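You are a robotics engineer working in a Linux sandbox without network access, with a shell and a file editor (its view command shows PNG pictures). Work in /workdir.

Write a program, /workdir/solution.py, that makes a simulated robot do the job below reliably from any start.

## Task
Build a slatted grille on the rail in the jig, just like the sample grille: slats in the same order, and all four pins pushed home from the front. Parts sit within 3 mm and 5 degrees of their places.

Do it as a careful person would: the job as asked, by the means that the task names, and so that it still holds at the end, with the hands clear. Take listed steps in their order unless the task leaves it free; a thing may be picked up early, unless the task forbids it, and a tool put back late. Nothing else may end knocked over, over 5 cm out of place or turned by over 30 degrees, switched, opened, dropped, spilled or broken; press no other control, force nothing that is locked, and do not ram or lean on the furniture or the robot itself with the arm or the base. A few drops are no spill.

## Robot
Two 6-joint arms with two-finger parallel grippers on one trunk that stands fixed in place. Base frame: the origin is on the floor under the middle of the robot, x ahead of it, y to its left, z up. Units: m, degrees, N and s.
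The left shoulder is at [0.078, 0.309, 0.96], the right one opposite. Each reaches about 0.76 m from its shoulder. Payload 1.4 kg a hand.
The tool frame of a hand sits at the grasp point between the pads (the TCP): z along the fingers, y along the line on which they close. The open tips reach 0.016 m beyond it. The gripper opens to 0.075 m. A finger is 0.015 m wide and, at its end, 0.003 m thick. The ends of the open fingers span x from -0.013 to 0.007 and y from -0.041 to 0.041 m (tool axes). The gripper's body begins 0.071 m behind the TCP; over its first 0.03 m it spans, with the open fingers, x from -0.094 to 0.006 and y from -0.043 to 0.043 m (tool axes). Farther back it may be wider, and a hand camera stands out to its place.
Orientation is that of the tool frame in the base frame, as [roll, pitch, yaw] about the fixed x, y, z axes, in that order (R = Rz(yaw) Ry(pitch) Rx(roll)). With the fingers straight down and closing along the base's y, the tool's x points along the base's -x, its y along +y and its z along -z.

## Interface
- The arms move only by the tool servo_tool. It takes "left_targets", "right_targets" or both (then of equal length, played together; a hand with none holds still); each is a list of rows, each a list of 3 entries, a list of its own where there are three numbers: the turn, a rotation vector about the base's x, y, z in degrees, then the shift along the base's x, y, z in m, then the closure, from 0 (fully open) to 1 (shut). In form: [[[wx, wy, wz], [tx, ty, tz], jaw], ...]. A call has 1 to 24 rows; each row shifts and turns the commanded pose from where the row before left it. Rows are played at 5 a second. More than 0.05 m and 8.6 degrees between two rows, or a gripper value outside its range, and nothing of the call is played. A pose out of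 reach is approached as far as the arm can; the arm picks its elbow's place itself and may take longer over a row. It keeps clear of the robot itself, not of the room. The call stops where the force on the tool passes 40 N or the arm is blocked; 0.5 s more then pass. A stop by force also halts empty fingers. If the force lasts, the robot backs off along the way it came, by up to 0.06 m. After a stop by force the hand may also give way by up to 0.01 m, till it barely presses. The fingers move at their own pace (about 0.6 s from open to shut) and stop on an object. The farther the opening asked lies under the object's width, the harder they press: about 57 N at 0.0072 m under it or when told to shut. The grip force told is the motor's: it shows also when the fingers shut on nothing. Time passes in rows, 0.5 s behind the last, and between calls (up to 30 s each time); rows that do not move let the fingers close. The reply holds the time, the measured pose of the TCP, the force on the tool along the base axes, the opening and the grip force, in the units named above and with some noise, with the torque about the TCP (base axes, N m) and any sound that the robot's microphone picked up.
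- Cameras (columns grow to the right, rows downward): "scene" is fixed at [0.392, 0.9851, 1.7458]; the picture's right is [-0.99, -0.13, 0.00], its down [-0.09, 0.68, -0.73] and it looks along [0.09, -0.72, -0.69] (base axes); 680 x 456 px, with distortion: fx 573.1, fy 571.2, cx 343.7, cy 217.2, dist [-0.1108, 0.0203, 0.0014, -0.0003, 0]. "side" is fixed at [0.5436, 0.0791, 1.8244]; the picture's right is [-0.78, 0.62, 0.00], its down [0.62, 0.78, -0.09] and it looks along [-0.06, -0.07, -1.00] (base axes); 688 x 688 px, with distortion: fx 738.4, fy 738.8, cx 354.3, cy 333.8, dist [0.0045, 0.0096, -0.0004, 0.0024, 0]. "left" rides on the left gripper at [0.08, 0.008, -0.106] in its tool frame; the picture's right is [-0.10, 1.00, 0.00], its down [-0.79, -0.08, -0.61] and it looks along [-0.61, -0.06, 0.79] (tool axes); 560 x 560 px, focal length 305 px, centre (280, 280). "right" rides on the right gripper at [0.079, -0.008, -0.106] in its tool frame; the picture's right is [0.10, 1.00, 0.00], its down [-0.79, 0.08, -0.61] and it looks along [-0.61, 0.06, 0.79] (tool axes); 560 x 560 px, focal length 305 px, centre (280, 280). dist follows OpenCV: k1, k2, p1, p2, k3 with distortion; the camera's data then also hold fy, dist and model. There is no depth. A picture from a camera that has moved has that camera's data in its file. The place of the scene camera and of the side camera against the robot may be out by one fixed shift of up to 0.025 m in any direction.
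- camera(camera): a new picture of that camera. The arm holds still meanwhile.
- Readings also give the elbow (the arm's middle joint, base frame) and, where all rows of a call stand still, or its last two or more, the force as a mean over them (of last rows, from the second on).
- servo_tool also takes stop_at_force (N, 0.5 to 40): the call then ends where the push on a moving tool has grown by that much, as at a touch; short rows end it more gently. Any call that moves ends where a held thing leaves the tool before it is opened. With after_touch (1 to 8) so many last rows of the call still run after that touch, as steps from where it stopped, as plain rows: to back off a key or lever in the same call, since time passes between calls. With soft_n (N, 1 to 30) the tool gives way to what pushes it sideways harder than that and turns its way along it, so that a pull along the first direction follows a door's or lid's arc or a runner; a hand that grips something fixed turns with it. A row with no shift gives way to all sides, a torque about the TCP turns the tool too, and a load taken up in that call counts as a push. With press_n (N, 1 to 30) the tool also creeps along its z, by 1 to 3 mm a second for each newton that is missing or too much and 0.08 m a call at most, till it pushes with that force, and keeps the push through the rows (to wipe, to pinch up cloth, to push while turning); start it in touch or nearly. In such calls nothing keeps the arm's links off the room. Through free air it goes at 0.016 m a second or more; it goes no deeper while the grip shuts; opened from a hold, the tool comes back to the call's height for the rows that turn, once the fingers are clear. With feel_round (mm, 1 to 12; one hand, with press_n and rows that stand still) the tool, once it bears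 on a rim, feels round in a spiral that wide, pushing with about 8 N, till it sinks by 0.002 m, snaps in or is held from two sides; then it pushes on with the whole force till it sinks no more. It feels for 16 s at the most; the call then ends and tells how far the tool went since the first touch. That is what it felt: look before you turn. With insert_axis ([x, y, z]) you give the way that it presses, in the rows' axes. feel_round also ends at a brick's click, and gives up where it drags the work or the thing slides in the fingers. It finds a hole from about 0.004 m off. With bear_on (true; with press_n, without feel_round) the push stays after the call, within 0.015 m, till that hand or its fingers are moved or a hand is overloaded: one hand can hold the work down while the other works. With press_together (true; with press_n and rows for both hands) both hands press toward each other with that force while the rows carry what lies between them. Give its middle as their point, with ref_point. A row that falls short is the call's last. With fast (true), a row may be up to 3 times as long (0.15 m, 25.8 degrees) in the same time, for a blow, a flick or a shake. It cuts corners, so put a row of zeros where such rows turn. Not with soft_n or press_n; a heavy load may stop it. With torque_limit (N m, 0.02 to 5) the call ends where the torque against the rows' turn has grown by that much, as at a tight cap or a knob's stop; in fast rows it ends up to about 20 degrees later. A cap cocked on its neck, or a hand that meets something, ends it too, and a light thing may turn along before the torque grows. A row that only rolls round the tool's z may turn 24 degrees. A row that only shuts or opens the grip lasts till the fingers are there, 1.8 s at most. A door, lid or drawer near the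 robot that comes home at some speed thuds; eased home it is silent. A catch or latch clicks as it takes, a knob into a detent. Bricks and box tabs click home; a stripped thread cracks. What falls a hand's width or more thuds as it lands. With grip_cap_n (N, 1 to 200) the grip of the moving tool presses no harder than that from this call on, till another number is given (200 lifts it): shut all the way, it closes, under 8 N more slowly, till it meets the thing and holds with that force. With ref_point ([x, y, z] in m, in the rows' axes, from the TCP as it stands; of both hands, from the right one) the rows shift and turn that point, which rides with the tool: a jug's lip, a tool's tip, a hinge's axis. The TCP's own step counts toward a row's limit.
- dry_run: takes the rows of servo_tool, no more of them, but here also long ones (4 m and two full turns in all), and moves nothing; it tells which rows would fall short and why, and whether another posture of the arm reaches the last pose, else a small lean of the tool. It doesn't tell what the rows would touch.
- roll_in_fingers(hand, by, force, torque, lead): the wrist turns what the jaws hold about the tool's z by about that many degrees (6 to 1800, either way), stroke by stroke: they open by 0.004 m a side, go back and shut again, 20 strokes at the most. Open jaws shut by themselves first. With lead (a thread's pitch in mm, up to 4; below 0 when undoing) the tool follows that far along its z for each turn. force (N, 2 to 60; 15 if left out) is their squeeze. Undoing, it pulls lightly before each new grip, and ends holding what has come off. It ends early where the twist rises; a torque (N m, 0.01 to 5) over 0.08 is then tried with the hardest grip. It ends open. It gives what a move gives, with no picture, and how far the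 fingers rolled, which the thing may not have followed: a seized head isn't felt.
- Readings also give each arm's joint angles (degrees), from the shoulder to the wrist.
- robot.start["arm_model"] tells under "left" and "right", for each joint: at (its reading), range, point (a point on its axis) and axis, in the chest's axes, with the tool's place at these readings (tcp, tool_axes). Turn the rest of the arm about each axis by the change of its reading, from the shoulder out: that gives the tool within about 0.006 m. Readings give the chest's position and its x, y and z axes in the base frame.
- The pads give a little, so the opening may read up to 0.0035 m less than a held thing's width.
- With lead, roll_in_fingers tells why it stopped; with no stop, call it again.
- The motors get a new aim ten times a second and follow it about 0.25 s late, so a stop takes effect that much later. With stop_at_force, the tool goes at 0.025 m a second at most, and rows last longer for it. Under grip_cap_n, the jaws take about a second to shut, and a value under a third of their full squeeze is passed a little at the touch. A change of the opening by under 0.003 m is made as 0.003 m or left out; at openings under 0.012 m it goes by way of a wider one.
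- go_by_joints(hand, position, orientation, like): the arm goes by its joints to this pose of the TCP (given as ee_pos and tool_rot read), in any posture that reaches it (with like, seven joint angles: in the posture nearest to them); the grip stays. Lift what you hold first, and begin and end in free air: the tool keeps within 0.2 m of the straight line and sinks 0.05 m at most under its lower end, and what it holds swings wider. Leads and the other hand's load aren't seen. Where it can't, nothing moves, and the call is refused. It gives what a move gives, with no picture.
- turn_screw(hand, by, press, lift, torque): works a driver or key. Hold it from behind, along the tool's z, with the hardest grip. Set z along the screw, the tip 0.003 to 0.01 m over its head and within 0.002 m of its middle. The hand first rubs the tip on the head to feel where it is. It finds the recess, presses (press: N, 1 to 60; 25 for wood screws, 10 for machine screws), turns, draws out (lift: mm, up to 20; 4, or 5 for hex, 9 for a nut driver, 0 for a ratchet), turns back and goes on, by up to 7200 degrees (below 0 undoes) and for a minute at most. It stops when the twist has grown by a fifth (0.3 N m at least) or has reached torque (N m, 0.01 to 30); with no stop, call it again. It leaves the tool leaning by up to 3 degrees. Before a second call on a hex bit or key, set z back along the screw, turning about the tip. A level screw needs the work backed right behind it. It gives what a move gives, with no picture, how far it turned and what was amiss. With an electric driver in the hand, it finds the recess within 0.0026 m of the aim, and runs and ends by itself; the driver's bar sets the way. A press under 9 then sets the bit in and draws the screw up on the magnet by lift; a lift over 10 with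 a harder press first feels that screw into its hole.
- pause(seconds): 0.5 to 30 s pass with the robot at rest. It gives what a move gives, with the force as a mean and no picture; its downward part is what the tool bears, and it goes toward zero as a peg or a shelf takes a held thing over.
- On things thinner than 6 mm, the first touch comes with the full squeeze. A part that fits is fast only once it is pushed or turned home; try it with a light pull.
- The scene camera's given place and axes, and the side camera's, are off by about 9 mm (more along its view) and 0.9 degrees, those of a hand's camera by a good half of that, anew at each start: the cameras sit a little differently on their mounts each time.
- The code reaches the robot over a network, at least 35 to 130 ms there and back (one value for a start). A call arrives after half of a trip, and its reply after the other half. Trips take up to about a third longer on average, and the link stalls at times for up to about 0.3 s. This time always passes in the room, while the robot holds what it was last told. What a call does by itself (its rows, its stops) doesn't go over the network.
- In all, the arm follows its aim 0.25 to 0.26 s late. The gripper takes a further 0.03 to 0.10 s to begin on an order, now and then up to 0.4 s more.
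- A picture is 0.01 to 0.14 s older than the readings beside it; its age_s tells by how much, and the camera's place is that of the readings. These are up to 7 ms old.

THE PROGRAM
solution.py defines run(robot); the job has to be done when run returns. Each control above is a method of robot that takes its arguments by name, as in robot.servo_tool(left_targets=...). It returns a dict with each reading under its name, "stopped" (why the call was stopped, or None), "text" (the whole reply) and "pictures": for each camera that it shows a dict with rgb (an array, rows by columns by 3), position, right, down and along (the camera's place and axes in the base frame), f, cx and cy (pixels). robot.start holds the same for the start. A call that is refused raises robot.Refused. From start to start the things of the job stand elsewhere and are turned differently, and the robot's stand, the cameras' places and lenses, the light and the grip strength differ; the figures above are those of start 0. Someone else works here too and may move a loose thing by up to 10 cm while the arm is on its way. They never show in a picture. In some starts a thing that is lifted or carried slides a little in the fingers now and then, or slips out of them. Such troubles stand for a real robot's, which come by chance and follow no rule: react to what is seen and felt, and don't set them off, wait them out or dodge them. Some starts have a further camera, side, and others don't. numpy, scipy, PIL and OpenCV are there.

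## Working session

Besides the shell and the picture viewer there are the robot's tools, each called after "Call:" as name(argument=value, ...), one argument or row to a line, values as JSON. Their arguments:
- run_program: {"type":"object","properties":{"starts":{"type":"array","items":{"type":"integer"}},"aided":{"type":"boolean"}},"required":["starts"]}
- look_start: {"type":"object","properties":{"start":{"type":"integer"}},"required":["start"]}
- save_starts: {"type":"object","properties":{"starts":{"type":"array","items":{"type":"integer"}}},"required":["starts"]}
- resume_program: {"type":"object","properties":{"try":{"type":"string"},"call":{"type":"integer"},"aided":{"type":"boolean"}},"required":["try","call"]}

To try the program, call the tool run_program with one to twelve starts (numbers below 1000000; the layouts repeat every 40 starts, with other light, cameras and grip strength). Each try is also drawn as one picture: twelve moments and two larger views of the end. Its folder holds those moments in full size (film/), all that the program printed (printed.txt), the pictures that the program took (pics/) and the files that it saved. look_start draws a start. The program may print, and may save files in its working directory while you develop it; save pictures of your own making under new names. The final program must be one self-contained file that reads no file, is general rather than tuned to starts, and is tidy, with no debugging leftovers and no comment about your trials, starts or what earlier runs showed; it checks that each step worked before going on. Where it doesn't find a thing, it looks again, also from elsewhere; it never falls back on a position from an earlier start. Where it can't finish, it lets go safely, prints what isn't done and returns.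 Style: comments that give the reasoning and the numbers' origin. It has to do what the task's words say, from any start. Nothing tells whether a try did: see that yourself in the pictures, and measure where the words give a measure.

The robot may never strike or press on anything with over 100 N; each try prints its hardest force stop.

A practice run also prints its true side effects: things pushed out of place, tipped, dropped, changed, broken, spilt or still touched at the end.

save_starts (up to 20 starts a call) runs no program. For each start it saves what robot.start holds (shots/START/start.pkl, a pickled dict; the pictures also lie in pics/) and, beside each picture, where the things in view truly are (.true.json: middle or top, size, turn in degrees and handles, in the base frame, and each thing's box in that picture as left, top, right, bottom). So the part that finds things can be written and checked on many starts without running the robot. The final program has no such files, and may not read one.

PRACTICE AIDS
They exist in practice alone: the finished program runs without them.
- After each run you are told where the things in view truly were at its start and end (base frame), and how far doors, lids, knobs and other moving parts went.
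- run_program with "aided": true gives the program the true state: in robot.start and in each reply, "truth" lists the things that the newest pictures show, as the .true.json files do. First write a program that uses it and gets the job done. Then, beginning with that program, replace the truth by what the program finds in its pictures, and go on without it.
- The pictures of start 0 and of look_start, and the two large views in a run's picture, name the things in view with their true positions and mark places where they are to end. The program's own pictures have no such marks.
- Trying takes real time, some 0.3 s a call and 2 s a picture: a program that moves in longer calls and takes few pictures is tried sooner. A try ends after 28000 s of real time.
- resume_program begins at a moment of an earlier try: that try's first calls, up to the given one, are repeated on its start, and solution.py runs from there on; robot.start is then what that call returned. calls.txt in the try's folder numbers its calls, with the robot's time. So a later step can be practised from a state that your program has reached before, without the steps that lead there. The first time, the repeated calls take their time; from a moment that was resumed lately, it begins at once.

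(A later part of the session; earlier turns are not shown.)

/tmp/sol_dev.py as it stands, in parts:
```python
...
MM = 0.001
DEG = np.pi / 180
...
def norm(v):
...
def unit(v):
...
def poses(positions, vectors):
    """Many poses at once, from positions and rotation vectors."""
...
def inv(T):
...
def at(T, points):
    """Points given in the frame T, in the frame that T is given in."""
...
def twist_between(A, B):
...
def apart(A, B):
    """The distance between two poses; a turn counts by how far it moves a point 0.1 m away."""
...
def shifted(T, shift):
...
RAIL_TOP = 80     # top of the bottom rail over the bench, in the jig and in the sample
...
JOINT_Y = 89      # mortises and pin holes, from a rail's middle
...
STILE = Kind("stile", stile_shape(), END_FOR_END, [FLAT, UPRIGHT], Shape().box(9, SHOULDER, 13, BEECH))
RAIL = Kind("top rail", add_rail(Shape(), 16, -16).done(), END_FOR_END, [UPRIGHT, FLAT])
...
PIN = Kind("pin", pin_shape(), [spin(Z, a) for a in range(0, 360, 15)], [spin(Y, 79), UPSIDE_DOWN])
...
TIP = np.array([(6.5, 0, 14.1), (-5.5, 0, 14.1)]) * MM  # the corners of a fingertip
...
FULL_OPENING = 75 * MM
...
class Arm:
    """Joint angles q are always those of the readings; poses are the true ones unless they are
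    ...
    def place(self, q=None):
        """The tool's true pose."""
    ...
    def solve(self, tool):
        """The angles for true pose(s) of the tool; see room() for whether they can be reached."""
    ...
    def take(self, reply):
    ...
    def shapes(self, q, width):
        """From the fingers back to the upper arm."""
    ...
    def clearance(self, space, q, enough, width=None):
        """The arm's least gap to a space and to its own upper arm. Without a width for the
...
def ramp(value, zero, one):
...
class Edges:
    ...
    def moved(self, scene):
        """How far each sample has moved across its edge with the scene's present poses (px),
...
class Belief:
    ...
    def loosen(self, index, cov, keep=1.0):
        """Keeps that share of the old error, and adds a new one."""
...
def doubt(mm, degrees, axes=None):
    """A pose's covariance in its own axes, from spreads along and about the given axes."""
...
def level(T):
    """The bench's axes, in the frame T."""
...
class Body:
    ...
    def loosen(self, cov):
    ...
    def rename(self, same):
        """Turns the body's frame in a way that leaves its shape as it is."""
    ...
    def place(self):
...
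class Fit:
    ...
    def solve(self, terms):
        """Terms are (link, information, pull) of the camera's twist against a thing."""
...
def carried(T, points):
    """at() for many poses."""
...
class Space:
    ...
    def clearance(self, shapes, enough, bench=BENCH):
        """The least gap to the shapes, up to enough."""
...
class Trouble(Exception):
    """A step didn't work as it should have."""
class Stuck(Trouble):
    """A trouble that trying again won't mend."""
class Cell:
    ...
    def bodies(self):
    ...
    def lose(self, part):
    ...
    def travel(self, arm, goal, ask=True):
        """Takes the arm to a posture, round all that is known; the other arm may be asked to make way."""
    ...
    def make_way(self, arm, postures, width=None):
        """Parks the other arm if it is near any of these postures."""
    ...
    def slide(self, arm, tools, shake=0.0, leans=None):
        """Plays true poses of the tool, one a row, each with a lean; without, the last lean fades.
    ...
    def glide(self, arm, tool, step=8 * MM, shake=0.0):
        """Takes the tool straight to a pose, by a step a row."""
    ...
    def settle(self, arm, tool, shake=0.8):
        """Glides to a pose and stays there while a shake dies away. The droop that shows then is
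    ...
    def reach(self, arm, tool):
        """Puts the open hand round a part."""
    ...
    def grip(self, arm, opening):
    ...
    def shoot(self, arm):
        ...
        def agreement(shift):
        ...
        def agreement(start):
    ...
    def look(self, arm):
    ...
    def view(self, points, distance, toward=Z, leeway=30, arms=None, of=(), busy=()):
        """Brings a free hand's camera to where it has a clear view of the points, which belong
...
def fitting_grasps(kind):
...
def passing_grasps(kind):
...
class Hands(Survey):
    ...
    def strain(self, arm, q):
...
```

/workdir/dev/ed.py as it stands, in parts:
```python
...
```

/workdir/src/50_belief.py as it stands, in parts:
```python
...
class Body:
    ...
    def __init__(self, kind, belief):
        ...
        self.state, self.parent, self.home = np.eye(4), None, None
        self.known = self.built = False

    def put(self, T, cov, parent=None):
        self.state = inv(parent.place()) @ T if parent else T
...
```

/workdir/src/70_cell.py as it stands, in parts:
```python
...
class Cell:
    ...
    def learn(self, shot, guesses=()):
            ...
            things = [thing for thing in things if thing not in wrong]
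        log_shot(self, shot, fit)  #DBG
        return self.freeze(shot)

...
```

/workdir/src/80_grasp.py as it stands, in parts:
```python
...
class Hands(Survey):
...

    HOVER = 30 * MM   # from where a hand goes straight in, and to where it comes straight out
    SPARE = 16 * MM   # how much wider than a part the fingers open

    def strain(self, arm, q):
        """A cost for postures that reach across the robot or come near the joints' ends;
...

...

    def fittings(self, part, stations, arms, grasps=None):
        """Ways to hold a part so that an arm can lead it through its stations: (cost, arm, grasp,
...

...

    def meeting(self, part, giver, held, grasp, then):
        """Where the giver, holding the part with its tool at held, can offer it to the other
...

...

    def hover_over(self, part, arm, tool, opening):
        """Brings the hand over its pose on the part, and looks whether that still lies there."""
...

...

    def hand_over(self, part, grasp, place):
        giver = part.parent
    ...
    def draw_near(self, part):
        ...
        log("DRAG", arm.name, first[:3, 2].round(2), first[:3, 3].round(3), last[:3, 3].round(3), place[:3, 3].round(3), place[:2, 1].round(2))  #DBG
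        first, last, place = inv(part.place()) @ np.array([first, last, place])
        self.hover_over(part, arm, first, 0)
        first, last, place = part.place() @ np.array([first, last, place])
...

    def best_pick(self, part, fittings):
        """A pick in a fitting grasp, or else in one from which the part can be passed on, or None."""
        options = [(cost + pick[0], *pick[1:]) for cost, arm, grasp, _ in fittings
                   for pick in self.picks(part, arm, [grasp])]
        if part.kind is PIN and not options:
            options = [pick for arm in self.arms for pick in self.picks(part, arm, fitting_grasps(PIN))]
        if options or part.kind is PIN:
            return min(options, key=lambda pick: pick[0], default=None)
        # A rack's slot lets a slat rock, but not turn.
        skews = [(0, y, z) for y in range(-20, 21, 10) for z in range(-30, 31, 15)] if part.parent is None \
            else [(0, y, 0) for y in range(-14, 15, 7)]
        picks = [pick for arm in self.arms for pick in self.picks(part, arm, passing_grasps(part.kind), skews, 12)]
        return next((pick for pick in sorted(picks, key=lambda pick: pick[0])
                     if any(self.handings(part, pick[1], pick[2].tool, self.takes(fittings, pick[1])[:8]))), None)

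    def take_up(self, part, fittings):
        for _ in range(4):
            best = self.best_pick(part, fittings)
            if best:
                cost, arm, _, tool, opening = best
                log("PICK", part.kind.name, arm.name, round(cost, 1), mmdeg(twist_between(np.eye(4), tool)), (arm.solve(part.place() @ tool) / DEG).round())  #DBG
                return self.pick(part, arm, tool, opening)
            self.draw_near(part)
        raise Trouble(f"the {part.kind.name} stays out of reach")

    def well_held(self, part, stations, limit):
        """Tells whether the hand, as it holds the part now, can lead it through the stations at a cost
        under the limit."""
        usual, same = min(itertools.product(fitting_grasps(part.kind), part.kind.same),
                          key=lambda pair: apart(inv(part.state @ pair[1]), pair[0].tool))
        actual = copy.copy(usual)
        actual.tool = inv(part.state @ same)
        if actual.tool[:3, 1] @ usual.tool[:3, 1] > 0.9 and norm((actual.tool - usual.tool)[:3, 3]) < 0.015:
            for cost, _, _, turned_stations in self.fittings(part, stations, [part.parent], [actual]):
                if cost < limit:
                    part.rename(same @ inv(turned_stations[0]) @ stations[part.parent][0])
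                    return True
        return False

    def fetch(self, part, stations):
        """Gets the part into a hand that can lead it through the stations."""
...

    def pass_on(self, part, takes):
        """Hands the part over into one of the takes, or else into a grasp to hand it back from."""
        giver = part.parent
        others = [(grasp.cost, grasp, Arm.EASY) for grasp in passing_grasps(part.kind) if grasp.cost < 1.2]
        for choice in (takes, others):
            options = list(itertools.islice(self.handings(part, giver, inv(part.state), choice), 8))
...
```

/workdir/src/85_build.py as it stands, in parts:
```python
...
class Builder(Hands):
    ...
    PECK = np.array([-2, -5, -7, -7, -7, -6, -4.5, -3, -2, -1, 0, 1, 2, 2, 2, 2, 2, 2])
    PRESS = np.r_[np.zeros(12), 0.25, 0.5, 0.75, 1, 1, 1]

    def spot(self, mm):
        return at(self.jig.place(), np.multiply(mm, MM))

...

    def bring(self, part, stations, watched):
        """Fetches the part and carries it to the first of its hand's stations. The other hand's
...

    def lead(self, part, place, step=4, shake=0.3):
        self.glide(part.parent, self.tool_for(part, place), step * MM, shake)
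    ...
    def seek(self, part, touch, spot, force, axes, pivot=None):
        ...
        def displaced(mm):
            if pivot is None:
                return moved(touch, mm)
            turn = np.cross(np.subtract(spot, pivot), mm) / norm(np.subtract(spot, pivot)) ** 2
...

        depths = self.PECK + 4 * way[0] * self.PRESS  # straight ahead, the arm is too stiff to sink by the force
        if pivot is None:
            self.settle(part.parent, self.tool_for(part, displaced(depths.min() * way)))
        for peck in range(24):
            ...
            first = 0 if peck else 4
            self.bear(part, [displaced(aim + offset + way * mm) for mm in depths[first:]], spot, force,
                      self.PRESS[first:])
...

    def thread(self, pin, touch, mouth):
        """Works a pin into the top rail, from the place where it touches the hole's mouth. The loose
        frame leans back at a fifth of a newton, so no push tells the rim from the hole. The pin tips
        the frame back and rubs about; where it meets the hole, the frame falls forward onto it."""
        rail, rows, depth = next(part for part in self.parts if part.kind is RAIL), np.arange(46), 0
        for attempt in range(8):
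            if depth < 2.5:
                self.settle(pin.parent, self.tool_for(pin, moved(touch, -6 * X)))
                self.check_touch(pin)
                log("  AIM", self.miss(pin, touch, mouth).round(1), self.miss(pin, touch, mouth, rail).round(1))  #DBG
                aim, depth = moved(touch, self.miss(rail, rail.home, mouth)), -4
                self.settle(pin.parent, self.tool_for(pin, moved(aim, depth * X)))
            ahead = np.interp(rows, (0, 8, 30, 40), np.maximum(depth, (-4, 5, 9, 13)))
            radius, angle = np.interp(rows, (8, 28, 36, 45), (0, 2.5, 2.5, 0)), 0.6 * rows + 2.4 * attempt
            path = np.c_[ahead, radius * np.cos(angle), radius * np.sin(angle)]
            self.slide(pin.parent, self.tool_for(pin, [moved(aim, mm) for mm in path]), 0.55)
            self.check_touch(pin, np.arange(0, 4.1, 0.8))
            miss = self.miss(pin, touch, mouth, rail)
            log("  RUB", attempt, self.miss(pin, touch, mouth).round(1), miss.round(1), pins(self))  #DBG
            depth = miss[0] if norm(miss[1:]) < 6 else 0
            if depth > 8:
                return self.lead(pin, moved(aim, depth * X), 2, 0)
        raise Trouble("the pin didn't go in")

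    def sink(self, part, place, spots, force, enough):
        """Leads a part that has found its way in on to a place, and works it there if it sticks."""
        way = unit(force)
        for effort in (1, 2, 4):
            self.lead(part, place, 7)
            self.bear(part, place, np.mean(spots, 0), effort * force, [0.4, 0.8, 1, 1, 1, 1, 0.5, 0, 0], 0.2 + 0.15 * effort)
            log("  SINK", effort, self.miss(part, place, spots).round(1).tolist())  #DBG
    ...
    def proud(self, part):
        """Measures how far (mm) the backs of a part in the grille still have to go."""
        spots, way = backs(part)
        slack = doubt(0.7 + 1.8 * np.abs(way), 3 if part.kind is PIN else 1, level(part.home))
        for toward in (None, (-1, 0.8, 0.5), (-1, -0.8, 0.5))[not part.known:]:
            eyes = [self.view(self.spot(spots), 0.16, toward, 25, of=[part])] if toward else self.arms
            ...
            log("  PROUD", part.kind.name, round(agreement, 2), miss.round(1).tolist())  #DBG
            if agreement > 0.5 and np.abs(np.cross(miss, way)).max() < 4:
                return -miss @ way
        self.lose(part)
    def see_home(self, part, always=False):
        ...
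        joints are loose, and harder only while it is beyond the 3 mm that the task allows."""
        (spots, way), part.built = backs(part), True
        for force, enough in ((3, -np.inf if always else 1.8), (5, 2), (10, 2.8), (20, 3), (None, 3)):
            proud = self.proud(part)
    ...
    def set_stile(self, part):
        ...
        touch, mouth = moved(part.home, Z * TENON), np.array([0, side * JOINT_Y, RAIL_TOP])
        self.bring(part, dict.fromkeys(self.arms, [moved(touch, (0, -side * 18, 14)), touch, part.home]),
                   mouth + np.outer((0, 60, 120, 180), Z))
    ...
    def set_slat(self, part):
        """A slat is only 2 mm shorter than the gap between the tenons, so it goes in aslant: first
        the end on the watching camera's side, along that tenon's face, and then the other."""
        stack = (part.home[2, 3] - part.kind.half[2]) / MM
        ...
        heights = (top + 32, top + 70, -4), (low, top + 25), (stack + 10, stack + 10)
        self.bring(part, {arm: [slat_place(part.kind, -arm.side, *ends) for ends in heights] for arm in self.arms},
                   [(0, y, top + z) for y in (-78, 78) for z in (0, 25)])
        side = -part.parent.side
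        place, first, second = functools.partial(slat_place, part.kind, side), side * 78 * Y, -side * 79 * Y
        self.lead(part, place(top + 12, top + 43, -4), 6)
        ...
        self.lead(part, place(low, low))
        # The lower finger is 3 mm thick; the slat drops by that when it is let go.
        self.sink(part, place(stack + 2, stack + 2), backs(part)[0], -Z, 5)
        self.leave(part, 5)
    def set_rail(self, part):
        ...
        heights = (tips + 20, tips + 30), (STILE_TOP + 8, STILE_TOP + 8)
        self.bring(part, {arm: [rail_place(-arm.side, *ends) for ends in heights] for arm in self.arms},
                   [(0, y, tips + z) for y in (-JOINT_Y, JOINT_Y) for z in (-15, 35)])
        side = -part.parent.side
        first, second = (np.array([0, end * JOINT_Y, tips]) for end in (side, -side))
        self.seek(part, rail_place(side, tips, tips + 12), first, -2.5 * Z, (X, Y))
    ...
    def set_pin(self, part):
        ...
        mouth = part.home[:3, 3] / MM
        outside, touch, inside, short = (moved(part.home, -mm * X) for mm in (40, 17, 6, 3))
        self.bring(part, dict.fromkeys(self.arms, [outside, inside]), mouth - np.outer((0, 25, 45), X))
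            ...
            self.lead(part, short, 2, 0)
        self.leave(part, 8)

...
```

```bash
cd /workdir && rm -rf src_030 && cp -r src src_030 && cat > /tmp/e.py <<'EOF'
from ed import *
# ---- routes
cut('80','    def fittings(self','    def meeting(self','''    def fittings(self, part, courses, arms, grasps=None):
        """Ways to hold a part so that an arm can lead it through the stations of a course: (cost, arm,
        grasp, the stations turned to suit, the course's side). Courses go by the side of the end that
        goes in first, or 0; the other hand's camera sees that end best on its own side."""
        grasps = grasps or fitting_grasps(part.kind)
        found = []
        for arm, (side, stations) in itertools.product(arms, courses.items()):
            stations = np.array(stations)[None] @ part.kind.same[:, None]
            space = self.space(arm, alone=True, without=[part])
            for grasp in grasps:
                postures = arm.solve(self.jig.place() @ stations @ grasp.tool)
                costs = grasp.cost + self.strain(arm, postures).max(1) + 2 * (side == arm.side)
                if part.kind is PIN:  # to fix its tip, the two cameras must see it from different sides
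                    lenses = stations[:, 0, :3, :3] @ unit((grasp.tool @ arm.mount)[:3, 3])
                    costs += 3 * ramp(-arm.side * lenses[:, 1], 0, 1)
                for i in cheapest(costs):
                    cost = costs[i] + self.cramp(arm, space, postures[i])
                    if cost < np.inf and all(arm.clearance(space, q, 2 * MM, grasp.span + 4 * MM) > MM
                                             for q in postures[i]):
                        found.append((cost, arm, grasp, stations[i], side))
                        break
        return sorted(found, key=lambda entry: entry[0])

    def picks(self, part, arm, grasps, skews=((0, 0, 0),), most=1):
        """Ways to pick a part up: (cost, arm, grasp, the tool's poses on the part and before it, the
        opening). A skewed hand (degrees about the part's axes) turns the part to its pads as it shuts."""
        T, space = part.place(), self.space(arm, alone=True, without=[part])
        below = part.parent if part.parent in self.racks + [self.block] else None
        floor = at(below.place(), below.shape.corners)[:, 2].max() if below else at(T, part.shape.corners)[:, 2].min()
        # What lies is taken from above, and a bar that leans on something from any side.
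        leans = part.kind is not PIN and abs(T[2, 1]) > 0.4
        options = [(grasp, same, skew) for grasp in grasps for same in part.kind.same
                   if (T @ same)[2, :3] @ (grasp.tool[:3, 2] if part.kind is PIN else grasp.way) < leans - 0.6
                   for skew in skews]
        if not options:
            return []
        holds = np.array([same @ grasp.tool for grasp, same, _ in options])
        turns = np.array([skew for _, _, skew in options]) * DEG
        pivots = holds[:, :3, 3] * Y
        tools = T @ poses(pivots, turns) @ poses(-pivots, np.zeros(3)) @ holds
        spans = np.array([grasp.span for grasp, _, _ in options])
        openings = np.minimum(spans + self.SPARE + 0.04 * np.linalg.norm(turns, axis=1), FULL_OPENING)
        lowest = carried(tools, TIP)[..., 2].min(1) - np.abs(tools[:, 2, 1]) * (openings / 2 + 2 * MM)
        tools[:, 2, 3] += np.maximum(0, floor + (MM if below else 0) - lowest)
        ways = np.array([(T @ same)[:3, :3] @ grasp.way if leans else -Z for grasp, same, _ in options])
        tools = np.stack([tools, poses(-ways * self.HOVER, np.zeros(3)) @ tools], 1)
        postures = arm.solve(tools)
        costs = [grasp.cost for grasp, _, _ in options] + self.strain(arm, postures).max(1) \\
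            + 14 * np.linalg.norm(turns, axis=1)
        found = []
        for i in cheapest(costs)[:600]:
            cost = costs[i] + self.cramp(arm, space, postures[i]) if len(found) < most else np.inf
            if cost < np.inf and arm.clearance(space, postures[i, 1], 0.008, openings[i]) >= 0.008 \\
                    and space.clearance(arm.shapes(postures[i, 0], openings[i])[:2], MM, bench=0) > -0.5 * MM:
                found.append((cost, arm, options[i][0], inv(T) @ tools[i], openings[i]))
        return found

''')
cut('80','    def hover_over(self','    def hand_over(self','''    def hover_over(self, part, arm, tool, before, opening):
        """Brings the hand before its pose on the part, and looks whether that still lies there."""
        arm.opening = opening
        self.make_way(arm, [arm.solve(part.place() @ tool)])
        self.travel(arm, arm.solve(part.place() @ before))
        slack = doubt((2, 2, 0.2), (0.5, 0.5, 1), level(part.place()))
        part.loosen(slack)
        if self.confirm([self.look(arm)], part, 4 * slack) < 0.5:
            self.lose(part)

    def pick(self, part, arm, tools, opening):
        self.hover_over(part, arm, *tools, opening)
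        tool, before = part.place() @ tools
        self.reach(arm, tool)
        if not self.clasp(arm, part):
            self.grip(arm, opening)
            self.glide(arm, before, 5 * MM)
            self.lose(part)
        self.glide(arm, shifted(arm.aim(), Z * self.HOVER), 5 * MM)
        self.check_hold(arm)

''')
sub('80','''        first, last, place = inv(part.place()) @ np.array([first, last, place])
        self.hover_over(part, arm, first, 0)''','''        before, first, last, place = inv(part.place()) @ np.array([shifted(first, Z * self.HOVER), first, last, place])
        self.hover_over(part, arm, first, before, 0)''')
cut('80','    def best_pick(self','    def pass_on(self','''    def best_pick(self, part, fittings):
        """A pick in a fitting grasp, or else in one from which the part can be passed on, or None."""
        limit = fittings[0][0] + self.PASSING
        options = [(cost + pick[0], *pick[1:]) for cost, arm, grasp, *_ in fittings if cost < limit
                   for pick in self.picks(part, arm, [grasp])]
        for grasps in (fitting_grasps(PIN), passing_grasps(PIN)) if part.kind is PIN else ():
            options = options or [pick for arm in self.arms for pick in self.picks(part, arm, grasps)]
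        if options or part.kind is PIN:
            return min(options, key=lambda pick: pick[0], default=None)
        # A rack's slot lets a slat rock, but not turn.
        skews = [(0, y, z) for y in range(-20, 21, 10) for z in range(-30, 31, 15)] if part.parent is None \\
            else [(0, y, 0) for y in range(-14, 15, 7)]
        picks = [pick for arm in self.arms for pick in self.picks(part, arm, passing_grasps(part.kind), skews, 12)]
        return next((pick for choice in (0, 1) for pick in sorted(picks, key=lambda pick: pick[0]) if any(
            self.handings(part, pick[1], pick[2].tool, self.takes(part, fittings, pick[1])[choice][:12]))), None)

    def take_up(self, part, fittings):
        for _ in range(4):
            best = self.best_pick(part, fittings)
            if best:
                cost, arm, _, tools, opening = best
                log("PICK", part.kind.name, arm.name, round(cost, 1), mmdeg(twist_between(np.eye(4), tools[0])), (arm.solve(part.place() @ tools[0]) / DEG).round())  #DBG
                return self.pick(part, arm, tools, opening)
            self.draw_near(part)
        raise Trouble(f"the {part.kind.name} stays out of reach")

    def fetch(self, part, courses):
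        """Gets the part into a hand that can lead it along one of the courses. Gives that one's side."""
        fittings = self.fittings(part, courses, self.arms)
        if not fittings:
            raise Stuck(f"neither hand can reach the {part.kind.name}'s place")
        if part.parent not in self.arms:
            self.take_up(part, fittings)
        for _ in range(5):
            usual, same = min(itertools.product(fitting_grasps(part.kind), part.kind.same),
                              key=lambda pair: apart(inv(part.state @ pair[1]), pair[0].tool))
            actual = copy.copy(usual)
            actual.tool = inv(part.state @ same)
            if actual.tool[:3, 1] @ usual.tool[:3, 1] > 0.9 and norm((actual.tool - usual.tool)[:3, 3]) < 0.015:
                best = min((cost for cost, arm, *_ in fittings if arm is part.parent), default=0)
                for cost, _, _, stations, side in self.fittings(part, courses, [part.parent], [actual]):
                    if cost < best + self.PASSING + 1:
                        part.rename(same @ inv(stations[0]) @ courses[side][0])
                        log("HELD", part.parent.name, side, round(cost, 1))  #DBG
                        return side
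            self.pass_on(part, self.takes(part, fittings, part.parent))
        raise Trouble(f"no good hold on the {part.kind.name}")

    def takes(self, part, fittings, giver):
        """The other hand's two choices: fitting grasps, and grasps to hand the part back from."""
        return ([(cost, grasp, arm.solve(self.jig.place() @ stations[0] @ grasp.tool))
                 for cost, arm, grasp, stations, _ in fittings if arm is not giver],
                sorted(((grasp.cost, grasp, Arm.EASY) for grasp in passing_grasps(part.kind) if grasp.cost < 1.2),
                       key=lambda take: take[0]))

''')
sub('80','''    def pass_on(self, part, takes):
        """Hands the part over into one of the takes, or else into a grasp to hand it back from."""
        giver = part.parent
        others = [(grasp.cost, grasp, Arm.EASY) for grasp in passing_grasps(part.kind) if grasp.cost < 1.2]
        for choice in (takes, others):''','''    def pass_on(self, part, choices):
        giver = part.parent
        for choice in choices:''')
sub('80','''    SPARE = 16 * MM   # how much wider than a part the fingers open
''','''    SPARE = 16 * MM   # how much wider than a part the fingers open
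    PASSING = 2.5     # what a hand-over costs, against grasps and postures
''')
# ---- build
cut('85','    def bring(self','    def lead(self','''    def undisturbed(self):
        """Tells whether the pictures still show the stiles and the newest part in their places.
        One that they don't gets a closer look, and may turn out to be lost."""
        doubtful = [part for part in self.parts
                    if part.built and (part.kind is STILE or part is self.newest) and part.agreement < 0.55]
        for part in doubtful:
            log("DOUBT", part.kind.name, round(part.agreement, 2))  #DBG
            part.known = False
            self.proud(part)
        return not doubtful

    def bring(self, part, courses, watched):
        """Fetches the part and carries it to the first station of a course, whose side it gives. The other
        hand's camera goes to watch some spots from its side, and both cameras measure where the part is."""
        for _ in range(4):
            side = self.fetch(part, courses)
            arm, other, hold = part.parent, self.other(part.parent), part.state
            postures = arm.solve(self.tool_for(part, courses[side]))
            self.make_way(arm, postures)
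            self.travel(arm, postures[0])
            toward = (-1 if part.kind is PIN else -0.3, other.side, 0.8)
            self.view(self.spot(watched), 0.16, toward, 20, [other], [part], postures)
            self.check_hold(arm, self.shoot(other))
            if self.undisturbed() and apart(hold, part.state) < (25 if part.kind is PIN else 8) * MM:
                return side
        raise Trouble(f"the {part.kind.name} keeps sliding in the fingers")

''')
sub('85','''        depths = self.PECK + 4 * way[0] * self.PRESS  # straight ahead, the arm is too stiff to sink by the force
        if pivot is None:
            self.settle(part.parent, self.tool_for(part, displaced(depths.min() * way)))''','''        if pivot is None:
            self.settle(part.parent, self.tool_for(part, displaced(self.PECK.min() * way)))''')
sub('85','''for mm in depths[first:]]''','''for mm in self.PECK[first:]]''')
cut('85','    def thread(self','    def sink(self','''    def thread(self, pin, touch, mouth):
        """Works a pin in, from the place where it touches its hole's mouth. It rubs about on the rim,
        and since a miss turns it in the fingers, it is measured before and after each time.
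        The bottom rail is rigid, so there it starts gently. At the top, the loose frame leans back at a
        fifth of a newton, and falls forward onto the pin when that meets the hole."""
        rail = next((part for part in self.parts if part.kind is RAIL and mouth[2] > RAIL_TOP), None)
        rows, depth, hold = np.arange(46), 0, pin.state
        for attempt in range(10):
            if depth < 2.5:
                self.settle(pin.parent, self.tool_for(pin, moved(touch, -6 * X)))
                self.check_touch(pin)
                log("  AIM", self.miss(pin, touch, mouth).round(1), self.miss(pin, touch, mouth, rail).round(1))  #DBG
                if apart(hold, pin.state) > 0.045:
                    break
                aim, depth = moved(touch, self.miss(rail, rail.home, mouth)) if rail else touch, -4
                self.settle(pin.parent, self.tool_for(pin, moved(aim, depth * X)))
            pushes, widest = ((-4, 5, 9, 13), 2.5) if rail or depth > 0 else ((-4, 0.5, 3, 5.5), 2)
            radius, angle = np.interp(rows, (8, 28, 36, 45), (0, widest, widest, 0)), 0.6 * rows + 2.4 * attempt
            path = np.c_[np.interp(rows, (0, 8, 30, 40), np.maximum(depth, pushes)),
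                         radius * np.cos(angle), radius * np.sin(angle)]
            self.slide(pin.parent, self.tool_for(pin, [moved(aim, mm) for mm in path]), 0.55)
            self.check_touch(pin, np.arange(0, 4.1, 0.8) if rail else [0])
            tip, head = self.miss(pin, touch, [mouth, mouth - 17 * X], rail)
            log("  RUB", attempt, self.miss(pin, touch, mouth).round(1), tip.round(1), head.round(1))  #DBG
            depth = tip[0] if max(norm(tip[1:]), norm(tip - head)) < 5 else 0
            if depth > 8:
                return self.lead(pin, moved(aim, depth * X), 2, 0)
        raise Trouble("the pin didn't go in")

''')
sub('85','''            if agreement > 0.5 and np.abs(np.cross(miss, way)).max() < 4:
                return''','''            # An empty hole has half of what a pin's head would show.
            if agreement > (0.68 if part.kind is PIN else 0.5) and np.abs(np.cross(miss, way)).max() < 4:
                part.agreement = 1
                return''')
sub('85','''        (spots, way), part.built = backs(part), True
''','''        spots, way = backs(part)
        part.built, self.newest = True, part
''')
sub('85','''    PRESS = np.r_[np.zeros(12), 0.25, 0.5, 0.75, 1, 1, 1]
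''','''    PRESS = np.r_[np.zeros(12), 0.25, 0.5, 0.75, 1, 1, 1]

    newest = None  # the part that was built in last
''')
sub('85','''        self.bring(part, dict.fromkeys(self.arms, [moved(touch, (0, -side * 18, 14)), touch, part.home]),''','''        self.bring(part, {0: [moved(touch, (0, -side * 18, 14)), touch, part.home]},''')
sub('85','''so it goes in aslant: first
        the end on the watching camera's side, along that tenon's face, and then the other."""''','''so it goes in aslant: first
        one end, along that tenon's face, and then the other."""''')
sub('85','''        self.bring(part, {arm: [slat_place(part.kind, -arm.side, *ends) for ends in heights] for arm in self.arms},
                   [(0, y, top + z) for y in (-78, 78) for z in (0, 25)])
        side = -part.parent.side
''','''        side = self.bring(part, {side: [slat_place(part.kind, side, *ends) for ends in heights] for side in (1, -1)},
                          [(0, y, top + z) for y in (-78, 78) for z in (0, 25)])
''')
sub('85','''        # The lower finger is 3 mm thick; the slat drops by that when it is let go.
        self.sink(part, place(stack + 2, stack + 2), backs(part)[0], -Z, 5)''','''        # The lower finger is 3 to 7 mm thick there; the slat drops by that when it is let go.
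        self.sink(part, place(stack + 3, stack + 3), backs(part)[0], -Z, 8)''')
sub('85','''        self.bring(part, {arm: [rail_place(-arm.side, *ends) for ends in heights] for arm in self.arms},
                   [(0, y, tips + z) for y in (-JOINT_Y, JOINT_Y) for z in (-15, 35)])
        side = -part.parent.side
''','''        side = self.bring(part, {side: [rail_place(side, *ends) for ends in heights] for side in (1, -1)},
                          [(0, y, tips + z) for y in (-JOINT_Y, JOINT_Y) for z in (-15, 35)])
''')
cut('85','        outside, touch, inside, short =','        self.leave(part, 8)','''        outside, touch, inside = (moved(part.home, -mm * X) for mm in (40, 17, 6))
        self.bring(part, {0: [outside, inside]}, mouth - np.outer((0, 25, 45), X))
        self.thread(part, touch, mouth)
''')
sub('50','''        self.known = self.built = False
''','''        self.known = self.built = False
        self.agreement = 1.0  # how well the last few pictures showed it
''')
sub('70','''        log_shot(self, shot, fit)  #DBG
''','''        for body in self.bodies():
            body.agreement += (shot.seen[body] > 3) * (shot.agreement[body] - body.agreement) / 2
        log_shot(self, shot, fit)  #DBG
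''')
EOF
PYTHONPATH=dev:/tmp:. python3 /tmp/e.py && ./rg 030_start133 733 757 125 | sed -E 's/ (besl|wasl|whsl|pi):[0-9.]*//g'; for s in 120 125 127 142; do echo == $s; awk '/PICK top|DRAG/{p=1} /SET top/{p=0} p' runs/030_start$s/out.txt | grep -E "PECK|SEEN|SINK|PROUD" | sed -E 's/  +/ /g;s/\[ /[/g' | cut -c6-80; done
```

```text
[734] pic l cam [-0.5 -0.3 -0.2 0. -0. -0.1] tora:0.98
[734] pic r cam [ 1.4 -1.2 0.6 0.2 0.1 -0. ] ji:0.91 st:1.00 st:1.00 tora:0.93
[735] mv r 13 t=1456 err [ 2.6 0.8 -1.7] F [1.7, -0.3, 0.7] w 33.3 0.0 
[736] mv l 16 t=1461 err [-2.9 -1.5 -5.8] F [-2.1, 0.6, -1.3] w 31.4 57.7 
[736] view right cost 12.3
[737] mv r 16 t=1465 err [-0.2 -2.3 -0.8] F [-9.3, 0.8, -2.3] w 6.9 0.0 
[739] pic l cam [ 0.5 1.3 0.1 -0.1 0.1 -0. ] ji:1.00 st:0.98 st:0.82 tora:1.00
[739] pic r cam [ 0.4 -0.2 -0.3 -0. 0.1 0. ] ji:0.84 st:0.85 st:0.98 tora:0.98
[740] mv l 11 t=1469 err [-1.9 -1.2 -6.1] F [0.4, 0.5, -1.1] w 31.4 58.6 
[740] settle [-1.3 -0.1 -6.1]
[741] mv l 9 t=1472 err [-1.5 0.2 -8.4] F [-2.3, 2.1, -0.2] w 31.4 57.7 
[741] settle [-0.4 0.3 -3.4]
[742] mv l 9 t=1474 err [-1.2 1.1 -7.8] F [-0.9, 0.7, -0.4] w 31.4 57.9 
[742] settle [ 0.1 1. -0.1]
[743] mv l 14 t=1477 err [-1.1 -0.8 9. ] F [-2.1, 0.4, 0.3] w 31.4 57.4 
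[743] PECK 0 [0. 0. 0.] [0. 0. 0.] [ -1.3 -0.1 -13.1]
[744] mv l 3 t=1479 err [-1.8 -0.7 -3.3] F [-0.6, 0.9, -4.7] w 31.4 58.2 
[746] pic l cam [ 0.1 -0.5 -0.5 0.1 0. -0.1] ji:1.00 st:0.91 st:0.86 tora:0.99
[746] pic r cam [-0.2 -0.3 0.2 -0. -0.1 0.1] ji:0.86 st:0.88 st:0.95 tora:0.98
[746] SEEN [ 0.2 -0.4 -5.9]
[747] mv l 14 t=1484 err [-2.1 -0.8 -0.5] F [7.5, -3.7, -2.0] w 31.4 57.7 
[747] PECK 0 [0. 0. 0.] [0. 0. 0.] [ -1.2 -1.3 -16.1]
[748] mv l 3 t=1485 err [ -1.9 -0. -12.3] F [1.0, -1.1, -2.6] w 31.4 58.5 
[750] pic l cam [-0.3 -0.1 -0.3 0. -0.1 -0. ] ji:1.00 st:0.89 st:0.88 tora:1.00
[750] pic r cam [-0.1 -0.3 0. 0. -0. 0. ] ji:0.87 st:0.79 st:0.97 tora:0.93
[750] SEEN [ 0. -0.4 -13.5]
[751] mv l 2 t=1487 err [-1.3 -0. -1.5] F [0.9, -0.2, 0.4] w 31.4 58.3 
[752] mv l 9 t=1490 err [-1.9 0.4 -8. ] F [0.0, 0.3, -0.8] w 31.4 57.9 
[752] SINK 1 [[-0.1, 0.1, -0.6], [-0.4, 0.1, -0.2]]
[753] mv l 1 t=1491 err [-1.9 0.1 -4.3] F [1.6, -0.5, -0.5] w 36.6 0.9 
[754] mv l 6 t=1493 err [ 0.3 -0.2 -8.3] F [5.4, -4.2, -3.3] w 36.6 0.7 
[755] mv l 1 t=1494 err [-0.4 0.8 -9.5] F [1.3, 0.4, -1.5] w 31.0 57.9 
[755] TROUBLE the top rail came out with the hand persist>add>set_rail>leave
[755] CHECKPOINT trouble
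[756] mv l 5 t=1495 err [ -1.4 0.6 -14.9] F [0.0, -1.0, -1.8] w 31.0 57.9 
[757] mv l 24 t=1502 err [-1.5 1.7 -0.4] F [0.4, -0.2, 0.2] w 31.0 58.6 
== 120
 PECK 0 [0. 0. 0.] [0. 0. 0.] [0.1 0.9 -2.9]
 PECK 1 [-0.4 0.4 0. ] [-0.1 -0.5 0. ] [-0.6 1.2 -2.5]
 PECK 2 [0.1 -0.8 0. ] [0. -0.9 0. ] [0.4 -1.2 -2.6]
 PECK 3 [0.6 0.8 0. ] [-0.2 -0.7 0. ] [-1.2 0.5 -13.7]
 SEEN [-2.1 0.4 -8. ]
 PECK 0 [0. 0. 0.] [0. 0. 0.] [0.2 0.8 -1.3]
 PECK 1 [-0.4 0.4 0. ] [-0.1 -0.4 0. ] [-0.7 0. -1.5]
 PECK 2 [0.1 -0.8 0. ] [-0. -0.2 0. ] [-0.8 -0.4 -14.9]
 SEEN [-2.1 0.4 -7.3]
 SINK 1 [[-0.3, 0.6, -0.9], [0.9, 0.6, -1.2]]
 PROUD top rail 0.95 [[0.2, 0.6, 0.3], [0.6, 0.6, 0.1]]
== 125
 PECK 0 [0. 0. 0.] [0. 0. 0.] [0.2 -0.5 -0.6]
 PECK 1 [-0.4 0.4 0. ] [-0.1 0.3 0. ] [-1.2 -0.1 -0.5]
 PECK 2 [0.1 -0.8 0. ] [0.3 0.5 0. ] [0.4 -0.7 -0.5]
 PECK 3 [0.6 0.8 0. ] [0.1 0.5 0. ] [0.1 -0. -1.4]
 SEEN [-0.3 -2. -0.5]
 PECK 4 [-1.2 -0.2 0. ] [0.1 0.5 0. ] [-0.9 0.2 0.3]
 PECK 5 [1.1 -0.7 0. ] [-0.1 0.3 0. ] [1.1 -0.6 -0.4]
 PECK 6 [-0.4 1.4 0. ] [-0.1 0.2 0. ] [-0.6 0.1 0.1]
 PECK 7 [-0.7 -1.4 0. ] [0.1 0.9 0. ] [-0.4 -0.6 -0.5]
 SEEN [-1.4 -3.7 -0.4]
 PECK 8 [1.6 0.6 0. ] [0.1 0.9 0. ] [1.4 2.3 -11.8]
 SEEN [-0.8 -0.4 -12.2]
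 PECK 0 [0. 0. 0.] [0. 0. 0.] [-0.3 0.9 0.3]
 PECK 1 [-0.4 0.4 0. ] [0.1 -0.4 0. ] [-0.1 -0.1 0.2]
 PECK 2 [0.1 -0.8 0. ] [-0. -0.2 0. ] [0.1 0.4 -0.1]
 PECK 3 [0.6 0.8 0. ] [-0. -0.8 0. ] [0.5 0.7 -0.1]
 SEEN [-0. -1.9 -0.6]
 PECK 4 [-1.2 -0.2 0. ] [-0. -0.8 0. ] [-1.3 -0.5 0.5]
 PECK 5 [1.1 -0.7 0. ] [0. -0.7 0. ] [0.8 -0.8 0.2]
 PECK 6 [-0.4 1.4 0. ] [0.2 -0.7 0. ] [-0.2 1.3 0.2]
 PECK 7 [-0.7 -1.4 0. ] [0.1 -0.6 0. ] [-0.6 -0.6 -0. ]
 SEEN [-0.7 -2. -0.7]
 PECK 8 [1.6 0.6 0. ] [0.1 -0.6 0. ] [2.8 1.9 0.7]
 PECK 9 [-1.7 0.7 0. ] [-0.5 -1.2 0. ] [-1.5 0.4 0.4]
 PECK 10 [0.8 -1.7 0. ] [-0.6 -1.1 0. ] [0.5 -0.6 -0.1]
 PECK 11 [0.6 1.9 0. ] [-0.4 -1.6 0. ] [-0. 0.9 -0.4]
 SEEN [-0.2 -1. -0.5]
 PECK 12 [0. 0. 0.] [-0.4 -1.6 0. ] [-0.8 -0. 0.5]
 PECK 13 [0.6 -0.1 0. ] [-0. -1.6 0. ] [1. 1.3 0.3]
 PECK 14 [-0.5 0.7 0. ] [-0.2 -2.4 0. ] [-0.7 0.7 0.2]
 PECK 15 [-0.1 -1. 0. ] [-0.1 -2.4 0. ] [0. -0.5 -0.2]
 SEEN [-0.7 -1.8 -0.6]
 PECK 16 [0.9 0.8 0. ] [-0.1 -2.4 0. ] [1.1 1.8 -14.5]
 SEEN [0.2 0.1 -13.1]
 SINK 1 [[0.2, 1.6, 1.3], [0.0, 1.6, 2.0]]
 PROUD top rail 0.95 [[-0.0, 0.5, 0.1], [0.2, 0.5, 0.3]]
== 127
 PECK 0 [0. 0. 0.] [0. 0. 0.] [1.1 1.2 -0. ]
 PECK 1 [-0.4 0.4 0. ] [-0.5 -0.6 0. ] [-0.2 -0.4 0.2]
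 PECK 2 [0.1 -0.8 0. ] [-0.7 -0.2 0. ] [0. -1. -0.3]
 PECK 3 [0.6 0.8 0. ] [-0.6 -0.1 0. ] [-1.2 1.8 -11. ]
 SEEN [-0.5 -2.1 -11.1]
 PECK 0 [0. 0. 0.] [0. 0. 0.] [0.7 0.4 1.3]
 PECK 1 [-0.4 0.4 0. ] [-0.4 -0.2 0. ] [-0.5 0.5 0.8]
 PECK 2 [0.1 -0.8 0. ] [-0.3 -0.2 0. ] [0.7 -1.2 0.8]
 PECK 3 [0.6 0.8 0. ] [-0.6 -0. 0. ] [0.6 0.5 0.8]
 SEEN [-0.6 -0.7 -2.4]
 PECK 4 [-1.2 -0.2 0. ] [-0.6 -0. 0. ] [-0.3 -0.3 1.3]
 PECK 5 [1.1 -0.7 0. ] [-1. 0. 0.] [1.8 0.1 0.9]
 PECK 6 [-0.4 1.4 0. ] [-1.4 -0.4 0. ] [-0.9 0.4 1.2]
 PECK 7 [-0.7 -1.4 0. ] [-1.1 0.1 0. ] [-0.9 -0.3 0.8]
 SEEN [-0.5 -2.2 -0.9]
 PECK 8 [1.6 0.6 0. ] [-1.1 0.1 0. ] [1.2 2. -12. ]
 SEEN [1. -1.2 -9.9]
 SINK 1 [[0.7, 0.1, 2.0], [0.3, 0.1, 3.3]]
 PROUD top rail 0.95 [[-0.4, 0.5, -0.1], [0.2, 0.5, -0.4]]
== 142
 PECK 0 [0. 0. 0.] [0. 0. 0.] [-0. -0.5 0.8]
 PECK 1 [-0.4 0.4 0. ] [0. 0.3 0. ] [-1.1 -1.3 0.8]
 PECK 2 [0.1 -0.8 0. ] [0.4 1.1 0. ] [0.3 -0.9 0.7]
 PECK 3 [0.6 0.8 0. ] [0.2 1.2 0. ] [1.2 1.1 0.8]
 SEEN [1. 2.5 0.7]
 PECK 4 [-1.2 -0.2 0. ] [0.2 1.2 0. ] [-0.7 0.4 1. ]
 PECK 5 [1.1 -0.7 0. ] [-0. 0.9 0. ] [0. -1.6 -10.9]
 SEEN [-0.2 0.7 -11.3]
 PECK 0 [0. 0. 0.] [0. 0. 0.] [-0.1 -0.9 -13.1]
 SEEN [-1. -0. -13.]
 SINK 1 [[0.6, -1.0, 0.7], [0.4, -1.0, 0.8]]
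 PROUD top rail 0.97 [[-0.5, -0.3, -0.2], [-0.4, -0.3, -0.0]]
```

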